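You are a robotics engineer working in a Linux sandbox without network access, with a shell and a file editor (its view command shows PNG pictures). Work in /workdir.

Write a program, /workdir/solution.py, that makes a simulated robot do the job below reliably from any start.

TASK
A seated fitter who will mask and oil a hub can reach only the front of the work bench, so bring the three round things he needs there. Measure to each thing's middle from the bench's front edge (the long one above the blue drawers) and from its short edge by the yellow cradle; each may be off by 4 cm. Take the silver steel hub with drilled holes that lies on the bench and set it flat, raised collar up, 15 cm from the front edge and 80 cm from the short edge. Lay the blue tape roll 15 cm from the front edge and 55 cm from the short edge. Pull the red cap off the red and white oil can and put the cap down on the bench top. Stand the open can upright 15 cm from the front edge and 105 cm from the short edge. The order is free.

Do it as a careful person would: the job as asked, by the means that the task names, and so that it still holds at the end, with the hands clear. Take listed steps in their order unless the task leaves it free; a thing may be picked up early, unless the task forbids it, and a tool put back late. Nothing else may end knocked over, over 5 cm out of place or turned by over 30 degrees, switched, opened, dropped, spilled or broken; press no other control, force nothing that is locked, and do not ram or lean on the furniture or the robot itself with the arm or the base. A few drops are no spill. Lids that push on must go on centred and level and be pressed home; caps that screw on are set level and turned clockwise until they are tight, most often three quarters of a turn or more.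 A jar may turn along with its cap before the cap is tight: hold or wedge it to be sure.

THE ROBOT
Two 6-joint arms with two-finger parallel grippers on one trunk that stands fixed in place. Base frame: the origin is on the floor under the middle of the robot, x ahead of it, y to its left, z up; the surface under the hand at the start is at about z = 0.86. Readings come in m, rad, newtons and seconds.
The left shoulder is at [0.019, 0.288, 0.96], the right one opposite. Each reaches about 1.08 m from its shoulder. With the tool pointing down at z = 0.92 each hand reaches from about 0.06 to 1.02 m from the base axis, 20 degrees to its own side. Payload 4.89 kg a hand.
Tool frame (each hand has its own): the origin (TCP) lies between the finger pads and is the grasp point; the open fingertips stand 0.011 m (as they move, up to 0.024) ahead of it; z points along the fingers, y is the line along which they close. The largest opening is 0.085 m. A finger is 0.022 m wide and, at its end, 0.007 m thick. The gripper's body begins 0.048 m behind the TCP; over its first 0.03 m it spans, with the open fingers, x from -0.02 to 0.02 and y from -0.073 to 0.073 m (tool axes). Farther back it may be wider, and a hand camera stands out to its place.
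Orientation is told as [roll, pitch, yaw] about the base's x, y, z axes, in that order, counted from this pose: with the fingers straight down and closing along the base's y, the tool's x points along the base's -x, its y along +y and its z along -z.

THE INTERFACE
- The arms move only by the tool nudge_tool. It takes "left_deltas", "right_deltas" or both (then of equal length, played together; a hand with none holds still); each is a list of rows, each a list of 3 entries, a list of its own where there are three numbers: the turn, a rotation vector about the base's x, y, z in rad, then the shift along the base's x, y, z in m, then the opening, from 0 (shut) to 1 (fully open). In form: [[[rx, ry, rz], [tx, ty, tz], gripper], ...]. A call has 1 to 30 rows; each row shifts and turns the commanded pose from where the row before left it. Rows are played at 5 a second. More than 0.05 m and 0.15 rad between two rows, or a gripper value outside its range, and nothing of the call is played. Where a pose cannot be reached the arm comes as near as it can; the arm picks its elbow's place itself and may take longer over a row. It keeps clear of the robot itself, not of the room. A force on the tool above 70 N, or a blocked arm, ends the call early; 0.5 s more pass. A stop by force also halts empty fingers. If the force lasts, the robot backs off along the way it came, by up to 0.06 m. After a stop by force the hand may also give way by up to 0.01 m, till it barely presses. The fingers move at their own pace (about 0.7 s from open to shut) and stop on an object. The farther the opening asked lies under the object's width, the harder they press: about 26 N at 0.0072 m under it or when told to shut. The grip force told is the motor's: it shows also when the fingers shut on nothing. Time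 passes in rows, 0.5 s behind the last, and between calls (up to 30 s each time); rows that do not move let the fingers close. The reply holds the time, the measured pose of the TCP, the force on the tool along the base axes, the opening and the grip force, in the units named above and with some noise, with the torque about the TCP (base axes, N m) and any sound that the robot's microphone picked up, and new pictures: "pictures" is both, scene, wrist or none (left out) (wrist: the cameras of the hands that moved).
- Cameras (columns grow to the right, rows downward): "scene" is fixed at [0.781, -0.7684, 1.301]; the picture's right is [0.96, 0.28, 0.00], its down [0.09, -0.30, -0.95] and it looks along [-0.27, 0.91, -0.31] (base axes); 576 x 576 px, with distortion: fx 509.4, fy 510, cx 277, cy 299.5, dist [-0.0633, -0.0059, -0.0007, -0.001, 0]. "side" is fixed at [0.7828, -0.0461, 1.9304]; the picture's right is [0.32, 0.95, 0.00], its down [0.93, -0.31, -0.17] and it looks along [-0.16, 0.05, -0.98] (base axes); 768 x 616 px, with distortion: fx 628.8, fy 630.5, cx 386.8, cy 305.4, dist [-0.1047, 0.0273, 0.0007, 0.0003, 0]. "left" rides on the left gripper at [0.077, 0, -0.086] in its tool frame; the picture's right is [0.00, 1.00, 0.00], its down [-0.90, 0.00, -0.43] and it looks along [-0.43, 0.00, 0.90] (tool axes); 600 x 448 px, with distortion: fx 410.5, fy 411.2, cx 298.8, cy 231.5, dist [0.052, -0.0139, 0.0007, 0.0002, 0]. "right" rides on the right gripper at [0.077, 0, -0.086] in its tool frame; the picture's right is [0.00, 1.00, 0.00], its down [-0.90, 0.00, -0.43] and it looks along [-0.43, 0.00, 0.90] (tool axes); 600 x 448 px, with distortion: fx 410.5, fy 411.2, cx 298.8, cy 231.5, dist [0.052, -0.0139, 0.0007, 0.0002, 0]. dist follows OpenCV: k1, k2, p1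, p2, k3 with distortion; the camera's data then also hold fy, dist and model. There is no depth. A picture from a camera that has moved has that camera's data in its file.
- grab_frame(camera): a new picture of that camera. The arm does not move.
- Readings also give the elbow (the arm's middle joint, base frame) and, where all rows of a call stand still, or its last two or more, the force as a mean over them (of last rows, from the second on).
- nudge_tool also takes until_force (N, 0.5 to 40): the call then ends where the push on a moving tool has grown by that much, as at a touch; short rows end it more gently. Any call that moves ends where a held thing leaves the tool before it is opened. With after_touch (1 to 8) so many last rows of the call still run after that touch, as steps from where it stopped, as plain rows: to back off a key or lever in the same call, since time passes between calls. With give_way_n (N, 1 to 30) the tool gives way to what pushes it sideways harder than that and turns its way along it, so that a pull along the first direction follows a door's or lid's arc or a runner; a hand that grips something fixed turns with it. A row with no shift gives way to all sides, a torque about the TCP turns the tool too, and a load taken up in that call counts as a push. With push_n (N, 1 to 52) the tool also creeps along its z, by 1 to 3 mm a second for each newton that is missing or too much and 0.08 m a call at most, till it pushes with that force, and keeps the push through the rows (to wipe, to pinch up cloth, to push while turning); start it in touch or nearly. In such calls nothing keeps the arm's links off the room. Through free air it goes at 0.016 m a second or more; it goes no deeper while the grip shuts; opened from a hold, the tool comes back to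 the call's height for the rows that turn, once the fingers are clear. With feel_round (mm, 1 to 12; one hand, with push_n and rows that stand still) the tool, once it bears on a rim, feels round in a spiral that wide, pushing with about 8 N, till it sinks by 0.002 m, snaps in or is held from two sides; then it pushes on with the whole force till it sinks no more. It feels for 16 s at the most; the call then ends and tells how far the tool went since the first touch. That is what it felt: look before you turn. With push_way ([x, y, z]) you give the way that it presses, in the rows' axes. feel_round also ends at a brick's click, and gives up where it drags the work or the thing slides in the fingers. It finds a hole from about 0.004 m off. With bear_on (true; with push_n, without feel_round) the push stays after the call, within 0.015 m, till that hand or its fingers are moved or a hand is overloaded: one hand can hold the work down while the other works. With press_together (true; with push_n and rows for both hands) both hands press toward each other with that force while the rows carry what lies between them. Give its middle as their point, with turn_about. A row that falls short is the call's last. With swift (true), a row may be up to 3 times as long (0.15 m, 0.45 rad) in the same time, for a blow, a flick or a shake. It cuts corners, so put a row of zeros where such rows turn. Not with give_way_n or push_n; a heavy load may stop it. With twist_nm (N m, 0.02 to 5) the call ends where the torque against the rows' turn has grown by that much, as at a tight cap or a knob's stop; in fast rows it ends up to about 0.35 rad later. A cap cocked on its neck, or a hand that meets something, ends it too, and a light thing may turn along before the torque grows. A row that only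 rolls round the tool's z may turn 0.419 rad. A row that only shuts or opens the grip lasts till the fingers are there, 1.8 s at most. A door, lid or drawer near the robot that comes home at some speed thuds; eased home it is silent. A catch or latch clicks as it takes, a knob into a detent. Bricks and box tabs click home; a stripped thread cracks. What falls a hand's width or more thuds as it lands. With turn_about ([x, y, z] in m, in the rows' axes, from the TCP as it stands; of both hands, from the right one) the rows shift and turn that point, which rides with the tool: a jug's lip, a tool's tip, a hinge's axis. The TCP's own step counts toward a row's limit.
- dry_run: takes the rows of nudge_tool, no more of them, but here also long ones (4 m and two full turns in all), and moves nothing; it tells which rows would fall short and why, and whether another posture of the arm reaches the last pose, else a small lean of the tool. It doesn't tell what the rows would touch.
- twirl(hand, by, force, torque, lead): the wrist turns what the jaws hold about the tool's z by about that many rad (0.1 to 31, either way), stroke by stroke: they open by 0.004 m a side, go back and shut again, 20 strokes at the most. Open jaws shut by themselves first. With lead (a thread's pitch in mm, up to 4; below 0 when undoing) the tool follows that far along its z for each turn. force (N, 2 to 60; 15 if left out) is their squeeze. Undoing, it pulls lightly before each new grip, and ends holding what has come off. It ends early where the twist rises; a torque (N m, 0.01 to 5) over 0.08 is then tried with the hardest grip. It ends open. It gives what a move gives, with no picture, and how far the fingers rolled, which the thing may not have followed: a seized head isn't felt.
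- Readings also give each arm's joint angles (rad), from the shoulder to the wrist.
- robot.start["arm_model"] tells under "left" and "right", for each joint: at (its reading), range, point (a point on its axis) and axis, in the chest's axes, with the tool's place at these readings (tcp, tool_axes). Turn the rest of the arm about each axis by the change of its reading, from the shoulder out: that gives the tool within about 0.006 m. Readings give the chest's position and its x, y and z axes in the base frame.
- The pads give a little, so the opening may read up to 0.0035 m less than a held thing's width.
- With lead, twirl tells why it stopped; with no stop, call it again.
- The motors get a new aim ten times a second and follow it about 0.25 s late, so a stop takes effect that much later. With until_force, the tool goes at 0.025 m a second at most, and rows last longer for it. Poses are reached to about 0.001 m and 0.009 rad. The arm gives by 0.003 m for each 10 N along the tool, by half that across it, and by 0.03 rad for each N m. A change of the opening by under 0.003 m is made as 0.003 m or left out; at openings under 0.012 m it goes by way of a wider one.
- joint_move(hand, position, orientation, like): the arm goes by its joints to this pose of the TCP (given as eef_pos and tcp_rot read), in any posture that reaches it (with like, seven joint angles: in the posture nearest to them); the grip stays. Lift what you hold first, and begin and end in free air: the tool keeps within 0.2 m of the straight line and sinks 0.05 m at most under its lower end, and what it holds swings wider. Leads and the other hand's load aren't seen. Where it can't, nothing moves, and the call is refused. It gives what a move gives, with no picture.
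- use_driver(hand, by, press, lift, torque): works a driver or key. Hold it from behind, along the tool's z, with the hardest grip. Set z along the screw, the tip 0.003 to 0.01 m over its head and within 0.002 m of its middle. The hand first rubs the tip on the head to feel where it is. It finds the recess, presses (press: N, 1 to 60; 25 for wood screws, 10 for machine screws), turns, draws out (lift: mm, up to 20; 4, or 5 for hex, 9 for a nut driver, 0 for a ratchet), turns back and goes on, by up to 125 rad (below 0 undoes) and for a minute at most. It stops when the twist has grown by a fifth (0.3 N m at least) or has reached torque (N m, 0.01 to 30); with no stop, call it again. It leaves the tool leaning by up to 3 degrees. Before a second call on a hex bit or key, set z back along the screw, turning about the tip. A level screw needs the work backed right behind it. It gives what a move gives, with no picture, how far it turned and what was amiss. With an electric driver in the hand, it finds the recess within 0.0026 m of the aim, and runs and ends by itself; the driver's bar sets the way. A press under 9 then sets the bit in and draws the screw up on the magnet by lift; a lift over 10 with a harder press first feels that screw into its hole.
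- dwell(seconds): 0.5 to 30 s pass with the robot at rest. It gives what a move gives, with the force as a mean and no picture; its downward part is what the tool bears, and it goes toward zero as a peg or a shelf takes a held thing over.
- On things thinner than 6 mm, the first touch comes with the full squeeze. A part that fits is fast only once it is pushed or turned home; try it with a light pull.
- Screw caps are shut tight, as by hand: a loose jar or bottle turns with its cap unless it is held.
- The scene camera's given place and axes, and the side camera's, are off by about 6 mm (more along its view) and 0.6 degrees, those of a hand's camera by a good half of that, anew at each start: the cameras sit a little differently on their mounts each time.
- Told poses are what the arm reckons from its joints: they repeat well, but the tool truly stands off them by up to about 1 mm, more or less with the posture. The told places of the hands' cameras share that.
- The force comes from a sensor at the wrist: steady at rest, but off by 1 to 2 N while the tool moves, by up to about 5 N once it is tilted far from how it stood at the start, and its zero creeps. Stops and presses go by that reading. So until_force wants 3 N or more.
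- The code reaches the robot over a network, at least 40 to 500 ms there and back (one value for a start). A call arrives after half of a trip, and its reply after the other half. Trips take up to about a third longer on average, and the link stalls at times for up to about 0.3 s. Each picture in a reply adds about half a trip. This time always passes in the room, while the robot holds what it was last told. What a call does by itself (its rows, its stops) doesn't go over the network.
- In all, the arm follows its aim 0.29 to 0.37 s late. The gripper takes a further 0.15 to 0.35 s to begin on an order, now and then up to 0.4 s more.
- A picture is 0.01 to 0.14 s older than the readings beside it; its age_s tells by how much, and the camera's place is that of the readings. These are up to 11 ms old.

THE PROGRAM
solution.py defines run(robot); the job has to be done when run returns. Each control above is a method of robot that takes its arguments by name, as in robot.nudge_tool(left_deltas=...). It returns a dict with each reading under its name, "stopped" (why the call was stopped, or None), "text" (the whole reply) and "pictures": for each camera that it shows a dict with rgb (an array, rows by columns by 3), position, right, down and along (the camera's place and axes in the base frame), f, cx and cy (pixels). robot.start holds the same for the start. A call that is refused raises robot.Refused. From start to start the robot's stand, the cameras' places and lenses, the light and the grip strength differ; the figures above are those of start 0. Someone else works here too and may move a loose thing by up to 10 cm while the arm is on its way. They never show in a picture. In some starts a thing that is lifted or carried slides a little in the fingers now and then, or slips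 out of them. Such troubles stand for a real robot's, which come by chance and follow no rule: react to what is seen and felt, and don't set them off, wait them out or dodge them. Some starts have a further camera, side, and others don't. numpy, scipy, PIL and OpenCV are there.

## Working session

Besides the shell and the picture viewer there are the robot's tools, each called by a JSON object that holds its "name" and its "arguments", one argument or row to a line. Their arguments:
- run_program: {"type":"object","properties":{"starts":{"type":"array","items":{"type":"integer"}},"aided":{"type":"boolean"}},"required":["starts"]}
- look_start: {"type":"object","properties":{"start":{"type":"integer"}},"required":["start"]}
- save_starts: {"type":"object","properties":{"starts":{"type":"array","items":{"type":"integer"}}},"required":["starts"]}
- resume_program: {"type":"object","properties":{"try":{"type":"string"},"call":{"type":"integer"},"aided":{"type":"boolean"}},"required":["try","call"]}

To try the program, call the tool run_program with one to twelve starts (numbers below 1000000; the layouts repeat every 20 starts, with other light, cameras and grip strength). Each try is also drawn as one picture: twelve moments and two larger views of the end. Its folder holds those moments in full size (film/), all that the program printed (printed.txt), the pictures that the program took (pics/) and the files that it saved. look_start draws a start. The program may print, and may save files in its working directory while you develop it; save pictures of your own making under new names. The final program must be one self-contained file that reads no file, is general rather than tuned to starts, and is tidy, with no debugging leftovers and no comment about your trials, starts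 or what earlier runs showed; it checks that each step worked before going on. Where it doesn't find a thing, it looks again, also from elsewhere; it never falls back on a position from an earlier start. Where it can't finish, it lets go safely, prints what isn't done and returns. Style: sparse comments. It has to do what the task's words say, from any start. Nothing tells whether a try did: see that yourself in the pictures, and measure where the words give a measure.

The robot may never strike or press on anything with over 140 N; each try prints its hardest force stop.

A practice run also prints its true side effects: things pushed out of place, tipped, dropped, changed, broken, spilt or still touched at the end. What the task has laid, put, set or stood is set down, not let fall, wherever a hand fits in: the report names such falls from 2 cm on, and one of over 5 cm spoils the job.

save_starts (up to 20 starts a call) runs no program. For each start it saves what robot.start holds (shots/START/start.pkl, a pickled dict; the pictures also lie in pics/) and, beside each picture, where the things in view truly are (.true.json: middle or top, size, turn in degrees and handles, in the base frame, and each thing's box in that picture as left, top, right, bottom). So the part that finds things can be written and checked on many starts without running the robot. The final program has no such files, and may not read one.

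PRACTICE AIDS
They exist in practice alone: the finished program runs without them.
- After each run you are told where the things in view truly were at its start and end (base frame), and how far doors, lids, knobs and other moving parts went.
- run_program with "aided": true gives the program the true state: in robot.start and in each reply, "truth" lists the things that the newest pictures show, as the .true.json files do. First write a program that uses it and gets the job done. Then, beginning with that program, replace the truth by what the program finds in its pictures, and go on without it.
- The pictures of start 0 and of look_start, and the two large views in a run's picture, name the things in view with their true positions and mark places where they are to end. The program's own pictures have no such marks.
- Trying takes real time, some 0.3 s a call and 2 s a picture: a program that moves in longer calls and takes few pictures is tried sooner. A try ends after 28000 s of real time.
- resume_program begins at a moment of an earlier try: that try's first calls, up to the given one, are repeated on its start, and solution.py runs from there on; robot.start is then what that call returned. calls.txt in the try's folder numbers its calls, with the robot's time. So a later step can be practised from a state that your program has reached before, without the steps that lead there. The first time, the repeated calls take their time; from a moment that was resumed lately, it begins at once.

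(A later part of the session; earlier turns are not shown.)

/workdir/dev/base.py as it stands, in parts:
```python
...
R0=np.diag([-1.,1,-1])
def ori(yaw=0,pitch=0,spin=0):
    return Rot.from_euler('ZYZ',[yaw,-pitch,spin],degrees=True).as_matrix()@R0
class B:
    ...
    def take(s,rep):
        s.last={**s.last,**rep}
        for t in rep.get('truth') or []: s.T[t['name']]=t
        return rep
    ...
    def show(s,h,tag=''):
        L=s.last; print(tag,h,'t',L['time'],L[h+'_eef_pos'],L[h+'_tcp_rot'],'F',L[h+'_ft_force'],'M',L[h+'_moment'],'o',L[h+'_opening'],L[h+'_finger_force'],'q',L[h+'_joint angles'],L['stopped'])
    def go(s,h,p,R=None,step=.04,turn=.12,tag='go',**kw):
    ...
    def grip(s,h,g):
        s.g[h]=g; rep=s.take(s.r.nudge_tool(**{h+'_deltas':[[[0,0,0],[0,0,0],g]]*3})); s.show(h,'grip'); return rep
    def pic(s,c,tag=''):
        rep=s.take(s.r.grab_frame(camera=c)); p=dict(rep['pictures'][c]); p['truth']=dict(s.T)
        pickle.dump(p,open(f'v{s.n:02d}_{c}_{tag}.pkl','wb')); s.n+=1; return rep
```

View /tmp/a.png

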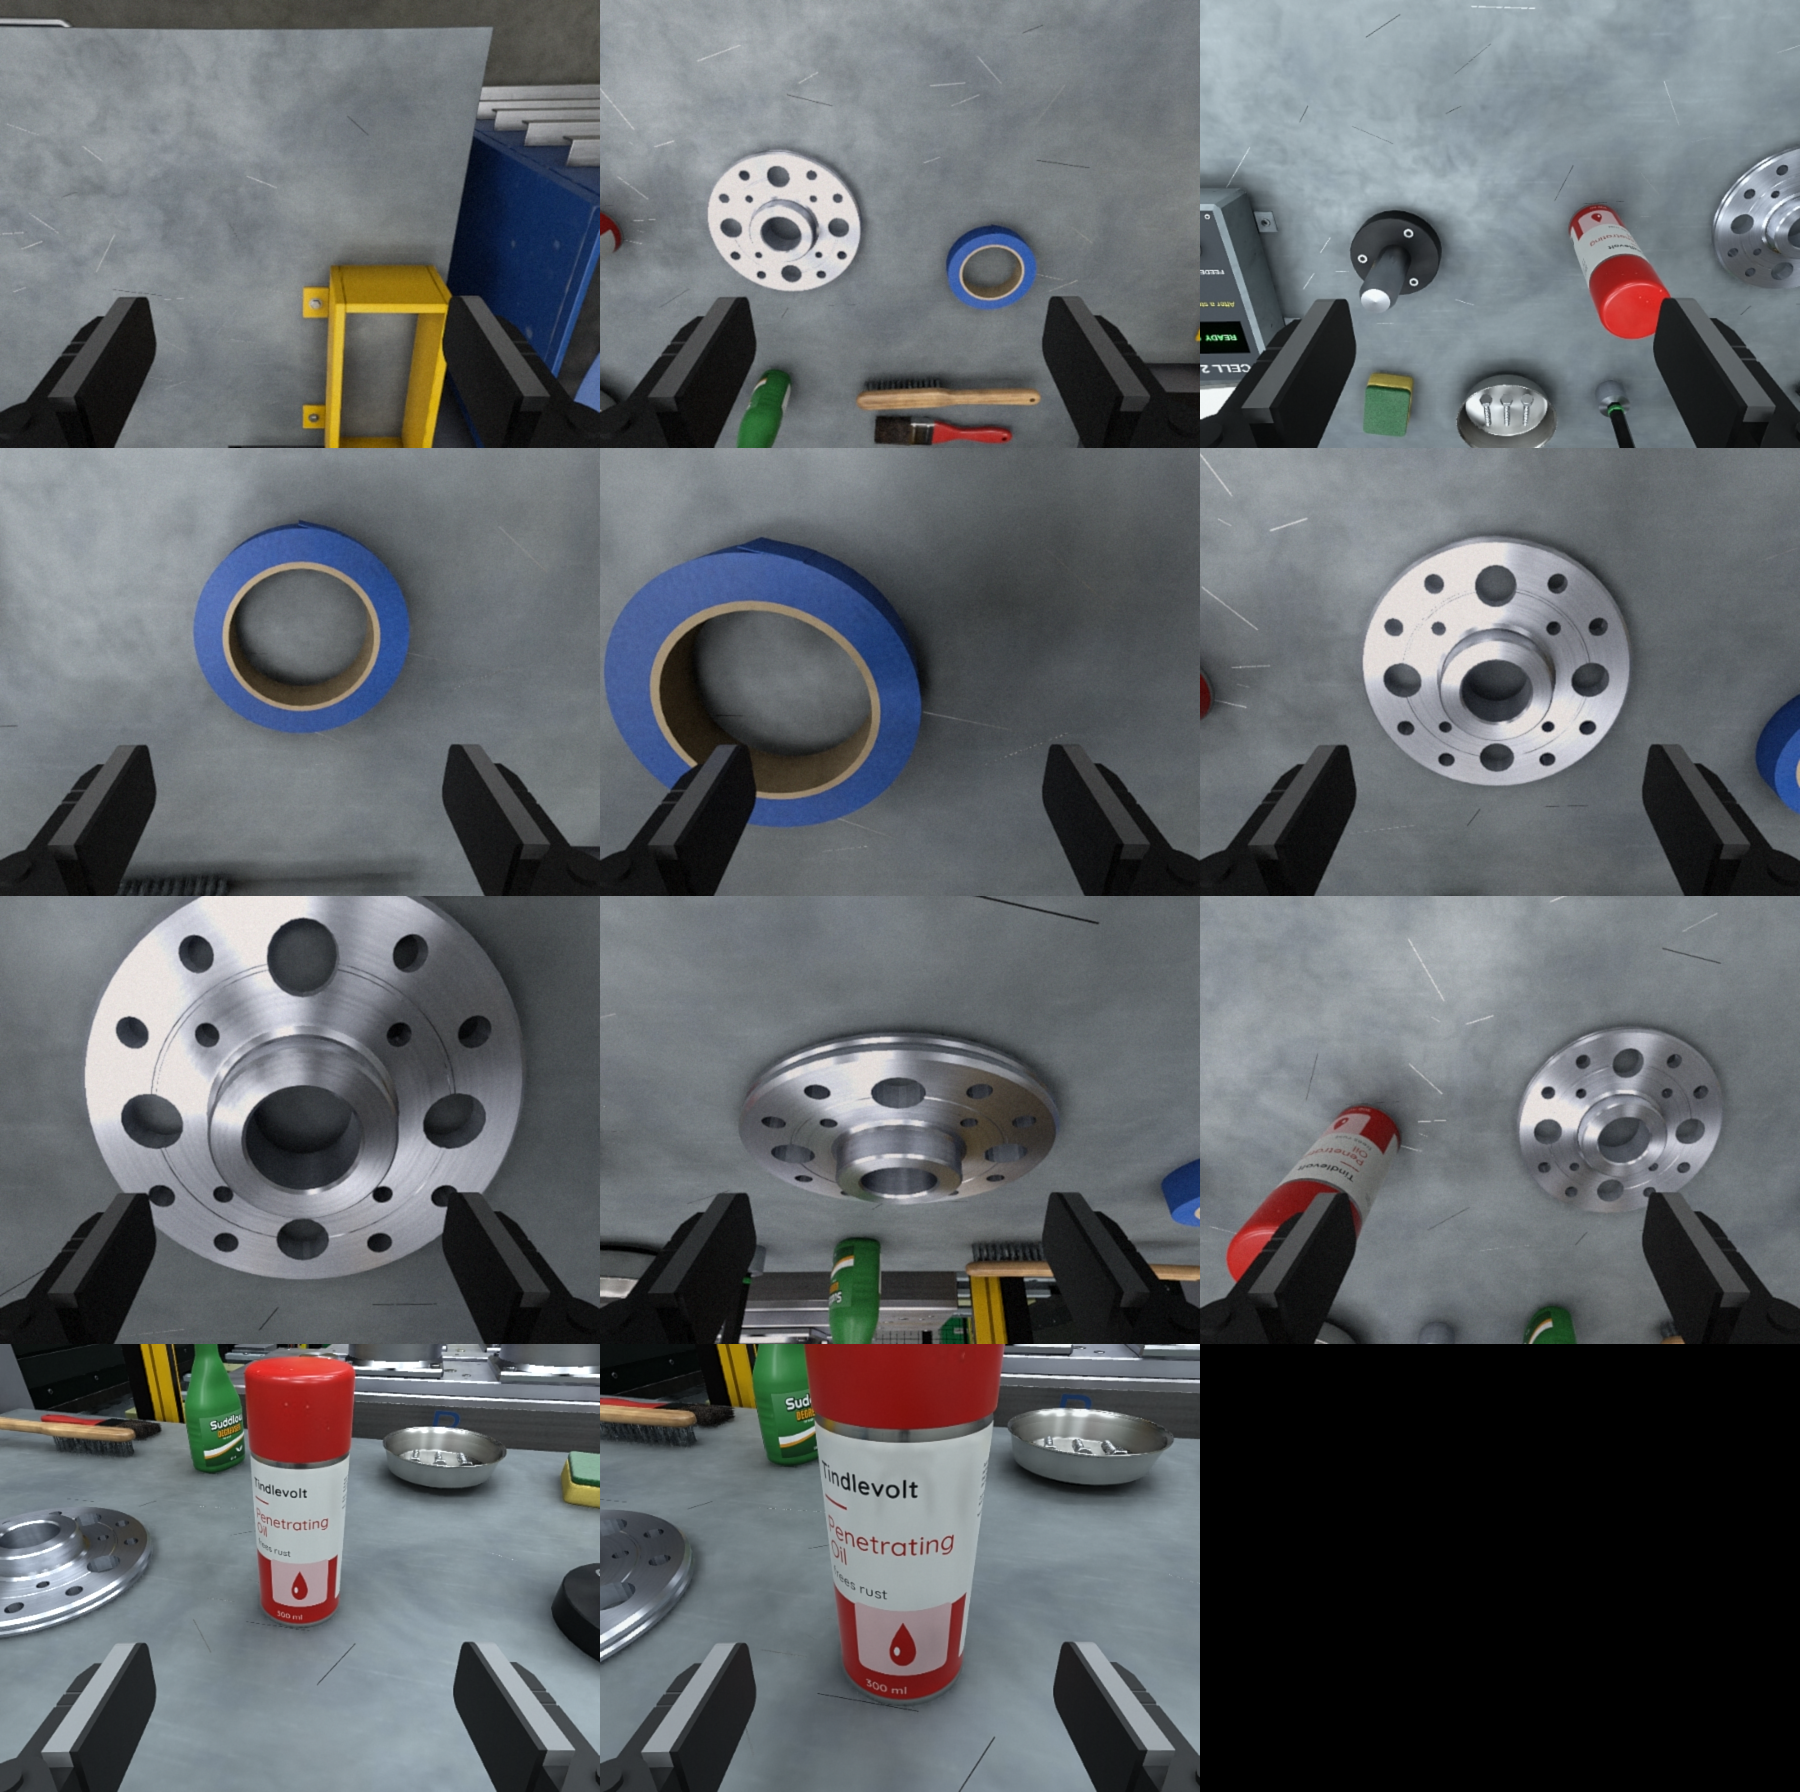

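```bash
cd /workdir && cat dev/base.py > solution.py && cat >> solution.py <<'EOF'
def run(robot):
    b=B(robot)
    def dw(h,tag='dwell'):
        b.take(robot.dwell(seconds=.5)); b.show(h,tag)
    t=np.array(b.T['masking tape']['centre']); h=np.array(b.T['drilled steel hub']['centre']); c=np.array(b.T['penetrating oil can']['centre'])
    ey=h[1]+.76; Z=.86
    L='left'; Rr='right'
    b.go(Rr,[.5,-.4,1.2],ori())
    b.g[L]=.65
    b.go(L,[t[0],t[1],1.0],ori()); b.pic(L,'tape'); t=np.array(b.T['masking tape']['centre'])
    b.go(L,[t[0],t[1]+.047,.93],ori())
    b.go(L,[t[0],t[1]+.047,Z+.027],ori(),until_force=8); dw(L)
    b.grip(L,0)
    b.go(L,[t[0],t[1]+.047,Z+.045],ori(),step=.01); dw(L); b.pic(L,'tapeheld')
    b.go(L,[.57,ey-.55+.047,Z+.045],ori(),step=.02)
    rep=b.go(L,[.57,ey-.55+.047,Z+.02],ori(),step=.003,until_force=4); print(rep['text']); dw(L)
    b.grip(L,.65)
    b.go(L,[.57,ey-.55+.047,1.0],ori()); b.pic(L,'tapedone')
    b.g[L]=1
    b.go(L,[h[0],h[1],.97],ori()); b.pic(L,'hub'); h=np.array(b.T['drilled steel hub']['centre'])
    b.go(L,[h[0],h[1],.93],ori())
    rep=b.go(L,[h[0],h[1],Z+.02],ori(),step=.003,until_force=4); dw(L)
    b.go(L,[h[0],h[1],Z+.034],ori()); dw(L)
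    b.grip(L,0); dw(L)
    b.go(L,[h[0],h[1],Z+.058],ori(),step=.006); dw(L); b.pic(L,'hubheld'); print(b.T['drilled steel hub'])
    b.grip(L,0)
    b.go(L,[.57,ey-.8,Z+.05],ori(),step=.02); dw(L); b.pic(L,'hubheld'); print(b.T['drilled steel hub'])
    rep=b.go(L,[.57,ey-.8,Z+.02],ori(),step=.003,until_force=4); dw(L)
    rep=b.go(L,[.57,ey-.8,Z+.03],ori(),step=.002,until_force=20); dw(L)
    b.grip(L,1)
    b.go(L,[.57,ey-.8,1.05],ori()); b.pic(L,'hubdone')
    b.go(L,[.5,.15,1.15],ori())
    R=ori(10,85,180)
    rep=b.take(robot.joint_move(hand='right',position=[.6,-.33,1.15],orientation=Rot.from_matrix(R@R0.T).as_euler('xyz').tolist(),like=[0,.3,0,1.9,.6,-1.3,0]))
    d=R[:,2]*[1,1,0]
    b.go(Rr,c-.2*d+[0,0,.05],R); b.pic(Rr,'canside'); c=np.array(b.T['penetrating oil can']['centre'])
    b.go(Rr,c-.07*d,R)
    b.go(Rr,c,R,until_force=5); dw(Rr)
    b.grip(Rr,0); dw(Rr)
    b.go(Rr,c+[0,0,.015],R,step=.005); dw(Rr); b.pic(Rr,'canheld'); print(b.T['penetrating oil can'])
    g=np.array([.57,ey-1.05,c[2]])
    b.go(Rr,g+[0,0,.015],R,step=.02)
    b.go(Rr,g-[0,0,.005],R,step=.002,until_force=4); dw(Rr)
    b.go(L,[g[0],g[1],1.15],ori()); b.pic(L,'cap'); b.pic('scene'); print(b.T['penetrating oil can'],b.T['lid'])
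    l=np.array(b.T['lid']['centre'])
    b.go(L,l+[0,0,.06],ori())
    b.go(L,l+[0,0,.003],ori(),until_force=5); dw(L)
    b.grip(L,0); dw(L); b.show(Rr)
    for i in range(8):
        b.take(robot.nudge_tool(left_deltas=[[[0,0,0],[0,0,.003],0]])); b.show(L,'pull'); b.show(Rr,'    ')
    b.go(L,l+[0,0,.06],ori(),step=.01); dw(L); b.pic(L,'capheld'); b.pic('scene'); print(b.T['penetrating oil can'],b.T['lid'])
    p=np.array([.70,g[1]+.12,l[2]+.06])
    b.go(L,p,ori(),step=.02); b.pic(Rr,'capair')
    b.go(L,[p[0],p[1],Z+.045],ori(),step=.02)
    b.go(L,[p[0],p[1],Z+.018],ori(),step=.002,until_force=4); dw(L)
    b.grip(L,1)
    b.go(L,[p[0],p[1],1.02],ori()); b.pic(L,'capdone')
    b.go(L,[.55,0,1.2],ori())
    b.grip(Rr,1)
    b.go(Rr,g-.09*d,R,step=.015); b.pic(Rr,'candone')
    b.go(Rr,g-.1*d+[0,0,.1],R); b.pic(Rr,'candone')
    b.go(L,[.5,-.1,1.2],ori()); b.pic(L,'end')
EOF
```

```text
(no output)
```

{"name": "run_program", "arguments": {
  "starts": [1],
  "aided": true
}}

```text
start 1: the program ran to its end; ended at 133 s after 90 calls; force stops 0; side effects: none; picture: runs/003_start1/film.png
truly, at the start (base frame, m): drilled steel hub middle [0.82, -0.04, 0.877], turned -90.0 degrees; work bench top [0.84, -0.35, 0.86], turned -90.0 degrees; masking tape middle [0.88, 0.22, 0.872], turned -90.0 degrees; penetrating oil can middle [0.83, -0.28, 0.941], turned -90.0 degrees; lid middle [0.83, -0.28, 1.013], turned -90.0 degrees; left bench drawer middle [0.591, 0.15, 0.731], slid to 0.0 (shut 0.0, open 0.34)
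truly, at the end (base frame, m): drilled steel hub middle [0.57, -0.08, 0.877], turned -90.0 degrees; work bench top [0.84, -0.35, 0.86], turned -90.0 degrees; masking tape middle [0.569, 0.171, 0.872], turned -90.0 degrees; penetrating oil can middle [0.569, -0.33, 0.941], turned -90.0 degrees; lid middle [0.569, -0.33, 1.013], turned -90.0 degrees
truly, parts that move: left bench drawer slides from 0 (shut) to 340 (open) mm: 0 at the start, 0 to 0 on the way, 0 at the end; small spray bottle trigger turns from 0 (shut) to 20 (open) degrees: -0 at the start, -0 to -0 on the way, -0 at the end; right bench drawer slides from 0 (shut) to 340 (open) mm: 0 at the start, 0 to 0 on the way, 0 at the end
.5537, -0.2414, 1.1307] [-0.023, -0.021, 0.002] F [-0.7, 0.0, 0.0] M [0.0, -0.08, 0.03] o 0.0 34.7 q [0.766, 1.037, 0.0, 0.019, 1.087, 1.569, 0.768] None
{'name': 'penetrating oil can', 'centre': [0.569, -0.329, 0.941], 'size': [0.066, 0.066, 0.162], 'yaw': -90.0, 'tilt': 0, 'foot_top_z': [0.86, 1.022]} {'name': 'lid', 'centre': [0.57, -0.329, 1.013], 'size': [0.066, 0.066, 0.046], 'yaw': -90.0, 'tilt': 0, 'foot_top_z': [0.99, 1.036]}
go left t 111.0 [0.5687, -0.2365, 1.1232] [-0.026, -0.023, 0.002] F [0.0, -0.2, -0.2] M [0.01, 0.02, 0.01] o 0.0 34.5 q [0.749, 1.047, 0.0, 0.019, 1.1, 1.567, 0.749] None
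go left t 114.5 [0.7001, -0.2106, 0.9047] [-0.004, 0.005, 0.0] F [-0.2, -0.2, -0.3] M [0.01, -0.03, 0.04] o 0.0 35.0 q [0.627, 1.218, 0.0, 0.25, 1.466, 1.566, 0.628] None
go left t 117.9 [0.6996, -0.2106, 0.8835] [0.004, -0.002, 0.0] F [0.2, -0.4, 0.8] M [0.04, 0.02, 0.03] o 0.0 34.3 q [0.63, 1.204, 0.0, 0.333, 1.538, 1.574, 0.63] stopped in row 14 (left hand): the force on the tool changed by as much as was asked; the commanded pose now lies on the row's line, as far along as the tool got
dwell left t 119.0 [0.6996, -0.2106, 0.8835] [0.004, -0.002, 0.0] F [-0.2, 0.1, -0.1] M [-0.01, 0.0, 0.03] o 0.0 34.9 q [0.63, 1.204, 0.0, 0.335, 1.538, 1.574, 0.63] None
grip left t 122.0 [0.6995, -0.2106, 0.8833] [0.004, -0.002, 0.0] F [-0.3, -0.1, 0.4] M [-0.01, -0.02, 0.01] o 0.0853 0.0 q [0.63, 1.204, 0.0, 0.332, 1.536, 1.574, 0.63] None
go left t 123.5 [0.6977, -0.208, 0.9506] [-0.004, -0.009, 0.0] F [0.1, 0.1, 0.0] M [-0.03, 0.01, 0.01] o 0.0853 0.0 q [0.628, 1.248, 0.0, 0.073, 1.33, 1.573, 0.628] None
go left t 126.3 [0.5499, 0.0001, 1.1997] [-0.007, 0.002, 0.0] F [-0.1, -0.1, -0.6] M [-0.01, -0.01, 0.03] o 0.0853 0.0 q [0.497, 0.354, 0.0, 1.002, 1.358, 1.564, 0.496] None
grip right t 128.2 [0.5699, -0.3295, 0.941] [0.031, 1.478, -2.936] F [0.9, 1.4, 0.2] M [0.08, 0.11, -0.11] o 0.0853 0.0 q [-0.328, 0.066, 0.0, 2.464, 0.855, -1.072, -0.054] None
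go right t 130.1 [0.491, -0.3435, 0.9407] [-0.011, 1.485, -2.978] F [0.6, 1.3, -0.1] M [0.11, 0.07, -0.12] o 0.0853 0.1 q [-0.572, -0.175, 0.0, 2.691, 0.829, -0.827, -0.079] None
go right t 131.2 [0.4912, -0.3435, 0.9407] [-0.012, 1.485, -2.979] F [1.1, 1.3, 0.0] M [0.11, 0.08, -0.11] o 0.0853 0.1 q [-0.572, -0.175, 0.0, 2.691, 0.829, -0.827, -0.079] None
go left t 132.6 [0.4997, -0.0995, 1.2005] [0.009, 0.002, 0.0] F [0.5, 0.4, -0.5] M [-0.09, 0.1, 0.02] o 0.0853 0.1 q [0.672, 0.466, 0.0, 0.838, 1.297, 1.576, 0.672] None
```

```bash
cd /workdir && grep -v -E "^(left|right|chest|time)" runs/003_start1/printed.txt | sed -e 's/ q \[[^]]*\]//' -e 's/the force on the tool changed.*/force/' | cut -c1-170 | head -56; tail -12 runs/003_start1/calls.txt | cut -c1-400
```

```text
go right t 1.3 [0.5001, -0.4001, 1.1997] [0.003, 0.0, 0.0] F [0.4, 1.0, -0.1] M [-0.15, 0.09, -0.01] o 0.0853 0.2 None
go left t 4.1 [0.8795, 0.2202, 1.0007] [-0.002, 0.002, 0.002] F [0.0, 0.2, -0.2] M [-0.07, 0.01, 0.01] o 0.0551 0.0 None
go left t 5.5 [0.88, 0.2674, 0.9301] [-0.002, 0.0, 0.002] F [0.9, -0.7, 0.1] M [0.09, 0.15, 0.01] o 0.0551 0.1 None
go left t 8.0 [0.8802, 0.2673, 0.8869] [0.003, -0.002, -0.005] F [0.3, 0.4, 0.9] M [-0.08, 0.07, 0.02] o 0.0551 0.1 None
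dwell left t 9.1 [0.8803, 0.2673, 0.8869] [0.003, -0.003, -0.005] F [-0.2, 0.3, 0.9] M [-0.06, 0.0, 0.02] o 0.0551 0.1 None
grip left t 11.2 [0.8803, 0.2674, 0.8868] [0.003, -0.003, -0.005] F [-0.1, 0.4, 2.0] M [-0.14, 0.08, -0.03] o 0.0194 43.1 None
go left t 12.3 [0.8803, 0.2663, 0.9049] [0.0, 0.002, 0.003] F [-0.4, -0.1, -1.9] M [0.04, -0.04, 0.0] o 0.0194 43.1 None
dwell left t 13.4 [0.8801, 0.2665, 0.9046] [0.0, 0.003, 0.003] F [-0.2, -0.3, -1.5] M [0.07, -0.02, 0.01] o 0.0194 42.3 None
go left t 17.4 [0.5698, 0.2173, 0.9047] [0.002, 0.0, -0.005] F [0.3, -0.3, -0.8] M [0.07, 0.05, 0.01] o 0.0194 42.9 None
go left t 19.8 [0.5701, 0.2164, 0.8871] [0.002, -0.002, 0.004] F [-0.1, -0.1, 0.9] M [0.03, -0.1, 0.01] o 0.0194 42.8 stopped in row 9 (left hand): force
stopped in row 9 (left hand): force
dwell left t 20.9 [0.5701, 0.2164, 0.8871] [0.002, -0.002, 0.004] F [0.1, -0.1, 0.2] M [0.02, -0.07, 0.01] o 0.0194 43.4 None
grip left t 22.8 [0.5696, 0.2169, 0.887] [0.002, -0.002, 0.004] F [0.7, -0.6, -0.8] M [0.06, 0.12, 0.02] o 0.0554 0.0 None
go left t 24.1 [0.5691, 0.2169, 1.0004] [-0.005, -0.002, -0.005] F [0.4, -0.4, 0.0] M [0.03, 0.07, 0.0] o 0.0554 0.1 None
go left t 27.2 [0.8197, -0.0396, 0.9695] [0.004, -0.005, 0.007] F [-0.1, -0.2, 0.4] M [0.04, -0.01, 0.03] o 0.0853 0.0 None
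go left t 28.3 [0.8207, -0.0408, 0.9319] [0.004, 0.007, -0.002] F [-0.3, -0.6, 0.1] M [0.07, -0.06, 0.01] o 0.0853 0.1 None
go left t 32.5 [0.821, -0.0409, 0.8843] [-0.002, 0.002, -0.002] F [-0.1, -0.6, 0.9] M [0.06, 0.0, 0.02] o 0.0853 0.0 stopped in row 18 (left hand): force
dwell left t 33.6 [0.8211, -0.0408, 0.8844] [-0.003, 0.002, -0.002] F [0.2, -0.4, 0.0] M [0.03, 0.04, 0.02] o 0.0853 0.1 None
go left t 34.5 [0.8205, -0.0399, 0.8935] [-0.003, 0.002, -0.002] F [0.0, -0.6, -0.3] M [0.09, 0.02, 0.02] o 0.0853 0.0 None
dwell left t 35.6 [0.8206, -0.04, 0.8935] [-0.003, 0.002, -0.002] F [0.0, -0.3, -0.6] M [0.04, 0.01, 0.02] o 0.0853 0.1 None
grip left t 38.2 [0.8205, -0.0394, 0.8937] [0.0, 0.002, 0.0] F [0.2, -0.6, -0.3] M [0.54, -0.04, -0.16] o 0.076 42.3 None
dwell left t 39.3 [0.8204, -0.0393, 0.8937] [0.0, 0.002, 0.0] F [-2.0, 1.8, 0.9] M [0.27, 0.07, 0.54] o 0.076 42.7 None
go left t 41.9 [0.8202, -0.0403, 0.9188] [0.0, 0.003, -0.002] F [0.3, 0.0, -30.4] M [-0.02, 0.02, 0.02] o 0.076 42.8 None
dwell left t 43.0 [0.8202, -0.0403, 0.9188] [-0.002, 0.003, -0.002] F [0.4, 0.0, -30.2] M [-0.02, 0.04, 0.01] o 0.076 43.0 None
{'name': 'drilled steel hub', 'centre': [0.82, -0.041, 0.902], 'size': [0.19, 0.19, 0.034], 'yaw': -90.0, 'tilt': 0, 'foot_top_z': [0.885, 0.92]}
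grip left t 44.5 [0.8202, -0.0403, 0.9188] [-0.002, 0.003, -0.002] F [0.5, -0.2, -29.6] M [0.0, 0.06, 0.02] o 0.076 43.1 None
go left t 48.7 [0.5703, -0.0806, 0.9098] [0.005, -0.005, 0.0] F [0.2, -0.1, -29.6] M [-0.01, 0.05, 0.02] o 0.076 42.9 None
dwell left t 49.8 [0.5703, -0.0806, 0.9098] [0.005, -0.005, 0.0] F [0.3, 0.2, -29.8] M [-0.06, 0.07, 0.02] o 0.076 43.1 None
{'name': 'drilled steel hub', 'centre': [0.57, -0.081, 0.893], 'size': [0.19, 0.19, 0.034], 'yaw': -90.0, 'tilt': 1, 'foot_top_z': [0.874, 0.912]}
go left t 51.9 [0.5698, -0.0796, 0.8941] [0.0, 0.002, 0.0] F [1.0, 0.1, -28.7] M [0.01, 0.06, 0.0] o 0.076 42.8 stopped in row 7 (left hand): force
dwell left t 53.0 [0.57, -0.0797, 0.894] [-0.002, 0.002, 0.0] F [0.1, 0.3, -26.9] M [0.28, 0.02, 0.08] o 0.076 43.4 None
go left t 54.4 [0.5704, -0.0803, 0.8941] [0.0, 0.0, 0.002] F [1.5, 0.0, -18.0] M [-0.39, 0.03, -0.1] o 0.076 42.5 None
dwell left t 55.4 [0.5705, -0.0804, 0.8945] [0.0, 0.0, 0.002] F [-1.4, 0.8, -13.5] M [0.06, 0.22, 0.37] o 0.076 42.8 None
grip left t 58.0 [0.5697, -0.08, 0.8947] [0.002, 0.003, 0.003] F [-0.2, -0.3, 0.4] M [0.04, -0.03, 0.02] o 0.0853 0.1 None
go left t 59.5 [0.5702, -0.0808, 1.0451] [0.0, -0.009, 0.003] F [-0.5, 0.2, -0.4] M [-0.05, -0.05, 0.0] o 0.0853 0.0 None
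go left t 61.8 [0.5006, 0.1508, 1.1501] [-0.003, -0.004, 0.002] F [0.0, -0.5, -0.2] M [0.06, 0.02, -0.01] o 0.0853 0.0 None
go right t 67.4 [0.6332, -0.3142, 0.9905] [-0.009, 1.485, -2.976] F [0.7, 1.2, 0.4] M [0.07, 0.14, -0.06] o 0.0853 0.0 None
go right t 69.0 [0.761, -0.2922, 0.9405] [-0.014, 1.484, -2.981] F [0.4, 1.5, -0.2] M [0.08, 0.04, -0.12] o 0.0853 0.1 None
go right t 72.6 [0.8306, -0.2801, 0.9408] [-0.011, 1.484, -2.977] F [0.9, 0.5, -0.1] M [0.1, 0.05, 0.01] o 0.0853 0.0 None
dwell right t 73.7 [0.8306, -0.2802, 0.9408] [-0.012, 1.484, -2.979] F [0.9, 0.8, 0.1] M [0.09, 0.08, -0.04] o 0.0853 0.0 None
grip right t 76.2 [0.8306, -0.2802, 0.9408] [-0.012, 1.484, -2.979] F [0.7, 0.9, 0.3] M [0.08, 0.11, -0.02] o 0.0648 42.0 None
dwell right t 77.3 [0.8306, -0.2802, 0.9408] [-0.012, 1.484, -2.979] F [0.8, 0.9, 0.4] M [0.09, 0.12, -0.04] o 0.0648 42.6 None
go right t 78.8 [0.8297, -0.2812, 0.9562] [-0.012, 1.484, -2.979] F [1.2, 1.7, -3.3] M [0.1, 0.06, -0.15] o 0.0648 42.7 None
dwell right t 79.9 [0.8296, -0.2811, 0.9562] [-0.012, 1.484, -2.979] F [1.1, 1.7, -3.4] M [0.1, 0.04, -0.16] o 0.0648 42.8 None
{'name': 'penetrating oil can', 'centre': [0.829, -0.281, 0.956], 'size': [0.066, 0.066, 0.162], 'yaw': -90.0, 'tilt': 0, 'foot_top_z': [0.875, 1.037]}
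go right t 83.8 [0.5709, -0.3295, 0.9562] [-0.011, 1.484, -2.977] F [1.4, 1.1, -2.9] M [0.1, 0.08, -0.05] o 0.0648 42.4 None
go right t 86.6 [0.5703, -0.3293, 0.9406] [-0.011, 1.484, -2.977] F [1.0, 1.8, 0.0] M [0.11, 0.09, -0.09] o 0.0648 42.8 stopped in row 11 (right hand): force
dwell right t 87.6 [0.5703, -0.3293, 0.9406] [-0.011, 1.484, -2.977] F [1.2, 1.1, -0.2] M [0.09, 0.07, -0.02] o 0.0648 42.5 None
go left t 90.6 [0.5532, -0.2185, 1.1488] [-0.003, -0.003, 0.0] F [0.3, 0.5, -0.4] M [-0.11, 0.07, 0.01] o 0.0853 0.0 None
{'name': 'penetrating oil can', 'centre': [0.569, -0.329, 0.941], 'size': [0.066, 0.066, 0.162], 'yaw': -90.0, 'tilt': 0, 'foot_top_z': [0.86, 1.022]} {'name': 'lid', 'ce
go left t 91.8 [0.5535, -0.2263, 1.1418] [-0.009, -0.01, 0.0] F [0.4, 0.1, 0.0] M [-0.04, 0.08, -0.01] o 0.0853 0.1 None
go left t 94.0 [0.5557, -0.2451, 1.1154] [-0.011, -0.012, 0.002] F [-0.3, 0.7, 0.3] M [-0.11, -0.02, 0.02] o 0.0853 0.0 None
dwell left t 95.1 [0.5558, -0.2451, 1.1153] [-0.011, -0.012, 0.002] F [0.0, 0.7, 0.6] M [-0.11, 0.01, 0.01] o 0.0853 0.1 None
grip left t 97.6 [0.5558, -0.2451, 1.1153] [-0.011, -0.012, 0.002] F [0.2, 0.8, 0.2] M [-0.12, 0.05, 0.02] o 0.0 35.0 None
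dwell left t 98.7 [0.5558, -0.2451, 1.1153] [-0.011, -0.012, 0.002] F [0.2, 0.8, 0.0] M [-0.13, 0.03, 0.02] o 0.0 34.5 None
 right t 98.7 [0.5699, -0.3296, 0.9408] [0.021, 1.478, -2.946] F [0.6, 1.1, 0.0] M [0.17, 0.03, -0.06] o 0.0648 42.9 None
79 119.0 s dwell
80 122.0 s nudge_tool
81 123.5 s nudge_tool
82 123.6 s grab_frame
83 126.3 s nudge_tool
84 128.2 s nudge_tool
85 130.1 s nudge_tool
86 130.2 s grab_frame
87 131.2 s nudge_tool
88 131.2 s grab_frame
89 132.6 s nudge_tool
90 132.7 s grab_frame
```

View /workdir/runs/003_start1/film.png

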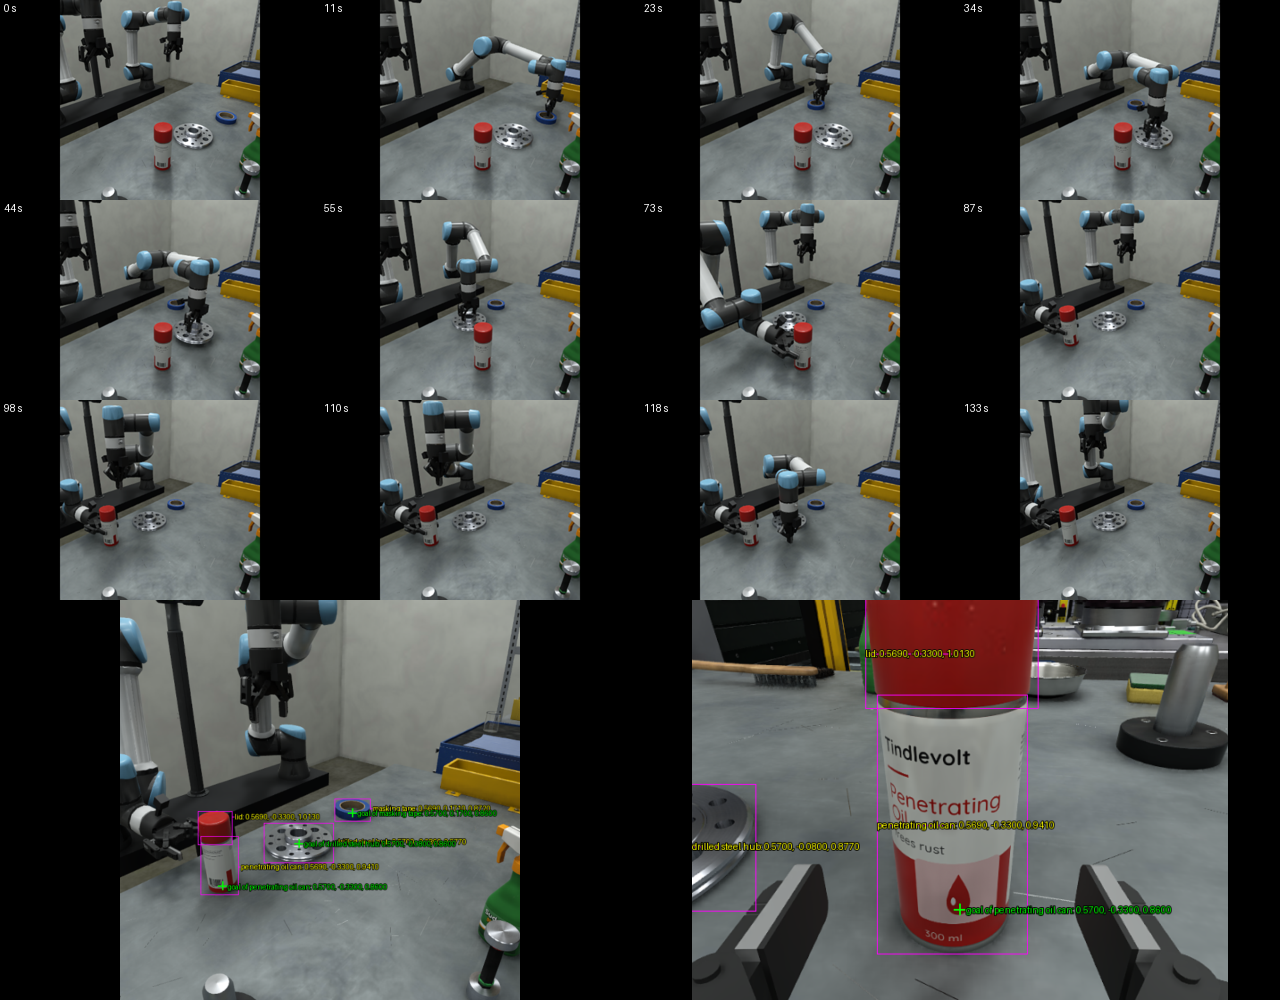

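```bash
cd /workdir && cat dev/base.py > solution.py && cat >> solution.py <<'EOF'
def run(robot):
    b=B(robot)
    def dw(h,tag='dwell'):
        b.take(robot.dwell(seconds=.5)); b.show(h,tag)
    def tr(n):
        t=b.T.get(n,{}); print('TRUE',n,t.get('centre'),t.get('yaw'),t.get('tilt')); return np.array(t.get('centre'))
    def jm(h,p,R,like):
        b.take(robot.joint_move(hand=h,position=list(p),orientation=Rot.from_matrix(R@R0.T).as_euler('xyz').tolist(),like=like)); b.show(h,'jm')
    CAN='penetrating oil can'; HUB='drilled steel hub'; TAPE='masking tape'
    t=tr(TAPE); h=tr(HUB); c=tr(CAN)
    ey=h[1]+.76; Z=.86
    L='left'; Rr='right'
    b.go(L,[.5,.6,1.25],ori()); b.pic(L,'corner')
    b.go(L,[.65,.15,1.25],ori()); b.pic(L,'survey')
    b.go(Rr,[.7,-.25,1.22],ori()); b.pic(Rr,'survey'); c=tr(CAN)
    S=ori(-50,85,180); d=S[:,2]*[1,1,0]
    jm(L,[.55,.05,1.15],S,[.5,0,0,1.9,.4,-1.5,0])
    b.go(Rr,[c[0],c[1],1.09],ori()); b.pic(Rr,'can'); c=tr(CAN)
    b.go(Rr,[c[0],c[1],1.07],ori()); b.pic(Rr,'can'); c=tr(CAN)
    b.go(Rr,[c[0],c[1],1.017],ori(),until_force=5); dw(Rr); b.pic(Rr,'canat')
    b.grip(Rr,0); dw(Rr)
    b.go(Rr,[c[0],c[1],1.035],ori(),step=.005); dw(Rr); b.pic(Rr,'canheld'); tr(CAN)
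    g=np.array([.57,ey-1.05,1.017]); Rc=ori(-50)
    b.go(Rr,g+[0,0,.018],Rc,step=.02)
    b.go(Rr,g-[0,0,.004],Rc,step=.002,until_force=4); dw(Rr)
    s=np.array([g[0],g[1],Z+.075])
    b.go(L,s-.18*d+[0,0,.03],S); b.pic(L,'side'); tr(CAN)
    b.go(L,s-.07*d,S)
    b.go(L,s,S,until_force=6); dw(L)
    b.grip(L,0); dw(L); b.show(Rr); b.pic('scene')
    for i in range(5):
        b.take(robot.nudge_tool(right_deltas=[[[0,0,0],[0,0,.003],0]])); b.show(Rr,'pull'); b.show(L,'    ')
    b.go(Rr,g+[0,0,.05],Rc,step=.01); dw(Rr); b.pic(Rr,'capheld'); b.pic(L,'capheld'); tr(CAN); tr('lid')
    p=g+[.05,-.13,.05]
    b.go(Rr,p,Rc,step=.02)
    b.go(Rr,[p[0],p[1],Z+.05],Rc,step=.02)
    b.go(Rr,[p[0],p[1],Z+.02],Rc,step=.002,until_force=4); dw(Rr)
    b.grip(Rr,1)
    b.go(Rr,[p[0],p[1],1.0],Rc); b.pic(Rr,'capdone'); tr('lid')
    b.go(Rr,[p[0],p[1],1.12],ori())
    b.go(Rr,[.57,g[1]-.05,1.2],ori()); b.pic(Rr,'end'); tr(CAN)
    b.grip(L,1)
    b.go(L,s-.1*d,S,step=.015)
    b.go(L,s-.15*d+[0,0,.08],S); b.pic(L,'candone')
    b.go(L,[.55,.05,1.15],S)
    jm(L,[.55,.2,1.15],ori(),robot.start['left_joint angles'])
    b.go(Rr,[.45,-.45,1.2],ori())
    b.go(L,[h[0]-.05,h[1],1.02],ori()); b.pic(L,'hub'); h=tr(HUB)
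    b.go(L,[h[0],h[1],.93],ori()); b.pic(L,'hub'); h=tr(HUB)
    b.go(L,[h[0],h[1],Z+.032],ori(),until_force=6); dw(L); b.pic(L,'hubat')
    b.grip(L,0); dw(L)
    b.go(L,[h[0],h[1],Z+.05],ori(),step=.004); dw(L); b.pic(L,'hubheld'); tr(HUB)
    b.go(L,[.57,ey-.8,Z+.05],ori(),step=.02); dw(L); b.pic(L,'hubheld'); tr(HUB)
    rep=b.go(L,[.57,ey-.8,Z+.025],ori(),step=.002,until_force=25); dw(L)
    b.grip(L,1)
    b.go(L,[.57,ey-.8,1.05],ori()); b.pic(L,'hubdone')
    b.g[L]=.65
    b.go(L,[t[0]-.03,t[1],1.0],ori()); b.pic(L,'tape'); t=tr(TAPE)
    b.go(L,[t[0],t[1]+.047,.93],ori()); b.pic(L,'tape'); t=tr(TAPE)
    b.go(L,[t[0],t[1]+.047,Z+.027],ori(),until_force=8); dw(L); b.pic(L,'tapeat')
    b.grip(L,0)
    b.go(L,[t[0],t[1]+.047,Z+.045],ori(),step=.01); dw(L); b.pic(L,'tapeheld')
    b.go(L,[.57,ey-.55+.047,Z+.045],ori(),step=.02)
    rep=b.go(L,[.57,ey-.55+.047,Z+.02],ori(),step=.003,until_force=4); dw(L)
    b.grip(L,.65)
    b.go(L,[.57,ey-.55+.047,1.0],ori()); b.pic(L,'tapedone')
    b.go(L,[.5,.1,1.2],ori()); b.pic(L,'end')
    print('.'*2000)
EOF
```

```text
(no output)
```

{"name": "run_program", "arguments": {
  "starts": [0,2,4,25],
  "aided": true
}}

```text
start 0: the program ran to its end; ended at 160 s after 98 calls; force stops 0; side effects: none; picture: runs/004_start0/film.png
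truly, at the start (base frame, m): drilled steel hub middle [0.82, 0.06, 0.877], turned -90.0 degrees; work bench top [0.84, -0.25, 0.86], turned -90.0 degrees; masking tape middle [0.88, 0.32, 0.872], turned -90.0 degrees; penetrating oil can middle [0.83, -0.18, 0.941], turned -90.0 degrees
truly, at the end (base frame, m): drilled steel hub middle [0.808, 0.058, 0.877], turned -90.0 degrees; work bench top [0.84, -0.25, 0.86], turned -90.0 degrees; masking tape middle [0.571, 0.271, 0.872], turned -90.0 degrees; penetrating oil can middle [0.57, -0.23, 0.941], turned -140.0 degrees; lid middle [0.621, -0.36, 0.883], turned -140.0 degrees
truly, parts that move: small spray bottle trigger turns from 0 (shut) to 20 (open) degrees: -0 at the start, -0 to -0 on the way, -0 at the end; right bench drawer slides from 0 (shut) to 340 (open) mm: 0 at the start, 0 to 0 on the way, 0 at the end; feeder index button slides from 0 (shut) to 4 (open) mm: -0 at the start, -0 to -0 on the way, -0 at the end; mark button slides from 0 (shut) to 4 (open) mm: -0 at the start, -0 to -0 on the way, -0 at the end
t 155.9 [0.5702, 0.3168, 0.887] [-0.002, 0.0, 0.0] F [-0.2, 0.2, 0.4] M [-0.03, -0.01, 0.01] o 0.056 0.1 q [-0.061, 0.23, 0.0, 2.016, 2.244, 1.571, -0.061] None
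go left t 157.3 [0.5697, 0.3179, 1.0006] [-0.002, -0.002, 0.0] F [-0.2, 0.1, -0.3] M [-0.03, -0.02, -0.01] o 0.056 0.1 q [-0.063, 0.086, 0.0, 1.854, 1.939, 1.569, -0.063] None
go left t 159.9 [0.4995, 0.1, 1.1996] [0.002, 0.0, 0.0] F [-0.1, 0.1, 0.0] M [-0.02, 0.0, 0.0] o 0.0556 0.1 q [0.38, 0.093, 0.0, 1.328, 1.421, 1.573, 0.382] None
................................................................................................................................................................................................................................................................................................................................................................................................................................................................................................................................................................................................................................................................................................................................................................................................................................................................................................................................................................................................................................................................................................................................................................................................................................................................................................................................................................................................................................................................................................................................................................................................................................................................................................................................................................................................................................................................................................................................................................................................................................................................................

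start 2: the program ran to its end; ended at 165 s after 97 calls; force stops 0; side effects: none; picture: runs/004_start2/film.png
truly, at the start (base frame, m): drilled steel hub middle [0.82, 0.01, 0.877], turned -90.0 degrees; work bench top [0.84, -0.3, 0.86], turned -90.0 degrees; masking tape middle [0.88, 0.27, 0.872], turned -90.0 degrees; penetrating oil can middle [0.83, -0.23, 0.941], turned -90.0 degrees; lid middle [0.83, -0.23, 1.013], turned -90.0 degrees; left bench drawer middle [0.591, 0.2, 0.731], slid to 0.0 (shut 0.0, open 0.34)
truly, at the end (base frame, m): drilled steel hub middle [0.732, -0.003, 0.877], turned -90.0 degrees; work bench top [0.84, -0.3, 0.86], turned -90.0 degrees; masking tape middle [0.571, 0.222, 0.872], turned -90.0 degrees; penetrating oil can middle [0.57, -0.279, 0.941], turned -140.0 degrees; lid middle [0.619, -0.409, 0.883], turned -140.0 degrees
truly, parts that move: left bench drawer slides from 0 (shut) to 340 (open) mm: 0 at the start, 0 to 0 on the way, 0 at the end; small spray bottle trigger turns from 0 (shut) to 20 (open) degrees: -0 at the start, -0 to -0 on the way, -0 at the end; right bench drawer slides from 0 (shut) to 340 (open) mm: 0 at the start, 0 to 0 on the way, 0 at the end; feeder index button slides from 0 (shut) to 4 (open) mm: -0 at the start, -0 to -0 on the way, -0 at the end; mark button slides from 0 (shut) to 4 (open) mm: -0 at the start, -0 to -0 on the way, -0 at the end
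 [0.5706, 0.268, 0.8863] [-0.002, 0.0, 0.002] F [-0.5, 0.0, 0.0] M [-0.01, -0.07, 0.02] o 0.0555 0.0 q [0.035, 0.257, 0.0, 1.983, 2.239, 1.569, 0.037] None
go left t 161.4 [0.5694, 0.2665, 1.0001] [0.004, 0.0, -0.007] F [-0.2, 0.1, -0.7] M [-0.01, -0.03, 0.0] o 0.0555 0.0 q [0.04, 0.115, 0.0, 1.82, 1.936, 1.574, 0.033] None
go left t 164.0 [0.4998, 0.1001, 1.2001] [0.002, -0.002, 0.002] F [-0.6, 0.5, -0.5] M [-0.06, -0.08, 0.0] o 0.0555 0.1 q [0.38, 0.093, 0.0, 1.328, 1.421, 1.573, 0.384] None
.............................................................................................................................................................................................................................................................................................................................................................................................................................................................................................................................................................................................................................................................................................................................................................................................................................................................................................................................................................................................................................................................................................................................................................................................................................................................................................................................................................................................................................................................................................................................................................................................................................................................................................................................................................................................................................................................................................................................................................................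...................................................................................................

start 4: the program ran to its end; ended at 155 s after 98 calls; force stops 0; side effects: none; picture: runs/004_start4/film.png
truly, at the start (base frame, m): drilled steel hub middle [0.82, -0.04, 0.877], turned -90.0 degrees; work bench top [0.84, -0.35, 0.86], turned -90.0 degrees; masking tape middle [0.88, 0.22, 0.872], turned -90.0 degrees; penetrating oil can middle [0.83, -0.28, 0.941], turned -90.0 degrees; lid middle [0.83, -0.28, 1.013], turned -90.0 degrees
truly, at the end (base frame, m): drilled steel hub middle [0.806, -0.043, 0.877], turned -89.0 degrees; work bench top [0.84, -0.35, 0.86], turned -90.0 degrees; masking tape middle [0.545, 0.17, 0.872], turned -92.0 degrees; penetrating oil can middle [0.571, -0.329, 0.941], turned -140.0 degrees; lid middle [0.62, -0.459, 0.883], turned -140.0 degrees
truly, parts that move: small spray bottle trigger turns from 0 (shut) to 20 (open) degrees: -0 at the start, -0 to -0 on the way, -0 at the end; right bench drawer slides from 0 (shut) to 340 (open) mm: 0 at the start, 0 to 0 on the way, 0 at the end
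 151.1 [0.5726, 0.216, 0.908] [-0.002, -0.011, -0.002] F [0.5, 0.5, 0.3] M [-0.05, 0.07, -0.01] o 0.0553 0.0 q [0.134, 0.26, 0.0, 1.911, 2.182, 1.571, 0.133] None
go left t 152.5 [0.57, 0.2168, 1.0002] [0.002, -0.002, -0.002] F [0.6, 0.0, 0.0] M [0.01, 0.08, -0.01] o 0.0553 0.1 q [0.133, 0.154, 0.0, 1.775, 1.93, 1.573, 0.133] None
go left t 154.7 [0.4997, 0.0998, 1.1996] [0.003, 0.0, 0.0] F [0.9, 0.3, -0.2] M [-0.04, 0.14, 0.0] o 0.0553 0.1 q [0.382, 0.094, 0.0, 1.325, 1.419, 1.574, 0.38] None
.............................................................................................................................................................................................................................................................................................................................................................................................................................................................................................................................................................................................................................................................................................................................................................................................................................................................................................................................................................................................................................................................................................................................................................................................................................................................................................................................................................................................................................................................................................................................................................................................................................................................................................................................................................................................................................................................................................................................................................................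...................................................................................................

start 25: the program ran to its end; ended at 167 s after 97 calls; force stops 0; side effects: lubricant tipped; picture: runs/004_start25/film.png
truly, at the start (base frame, m): drilled steel hub middle [0.82, 0.01, 0.877], turned -90.0 degrees; work bench top [0.84, -0.3, 0.86], turned -90.0 degrees; masking tape middle [0.88, 0.27, 0.872], turned -90.0 degrees; penetrating oil can middle [0.83, -0.23, 0.941], turned -90.0 degrees; lid middle [0.83, -0.23, 1.013], turned -90.0 degrees
truly, at the end (base frame, m): drilled steel hub middle [0.79, 0.005, 0.877], turned -90.0 degrees; work bench top [0.84, -0.3, 0.86], turned -90.0 degrees; masking tape middle [0.57, 0.22, 0.872], turned -90.0 degrees; penetrating oil can middle [0.592, -0.364, 0.893], turned -87.0 degrees; lid middle [0.633, -0.453, 0.883], turned -143.0 degrees
truly, parts that move: left bench drawer slides from 0 (shut) to 340 (open) mm: 0 at the start, 0 to 0 on the way, 0 at the end; small spray bottle trigger turns from 0 (shut) to 20 (open) degrees: -0 at the start, -0 to -0 on the way, -0 at the end; right bench drawer slides from 0 (shut) to 340 (open) mm: 0 at the start, 0 to 0 on the way, 0 at the end; feeder index button slides from 0 (shut) to 4 (open) mm: -0 at the start, -0 to -0 on the way, -0 at the end; mark button slides from 0 (shut) to 4 (open) mm: -0 at the start, -0 to -0 on the way, -0 at the end
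eft t 161.9 [0.5697, 0.2666, 0.8887] [-0.002, -0.004, 0.0] F [-0.2, 0.3, 0.1] M [-0.05, -0.02, 0.03] o 0.056 0.0 q [0.037, 0.25, 0.0, 1.983, 2.238, 1.569, 0.037] None
go left t 163.5 [0.5699, 0.267, 1.0] [0.002, 0.0, 0.0] F [0.0, 0.5, -0.3] M [-0.08, 0.04, -0.02] o 0.056 0.1 q [0.038, 0.117, 0.0, 1.82, 1.937, 1.573, 0.038] None
go left t 166.2 [0.4997, 0.0995, 1.2002] [0.004, 0.0, 0.0] F [-0.2, 0.6, -0.6] M [-0.11, -0.01, 0.01] o 0.056 0.0 q [0.382, 0.094, 0.0, 1.325, 1.419, 1.574, 0.382] None
.............................................................................................................................................................................................................................................................................................................................................................................................................................................................................................................................................................................................................................................................................................................................................................................................................................................................................................................................................................................................................................................................................................................................................................................................................................................................................................................................................................................................................................................................................................................................................................................................................................................................................................................................................................................................................................................................................................................................................................................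...................................................................................................
```

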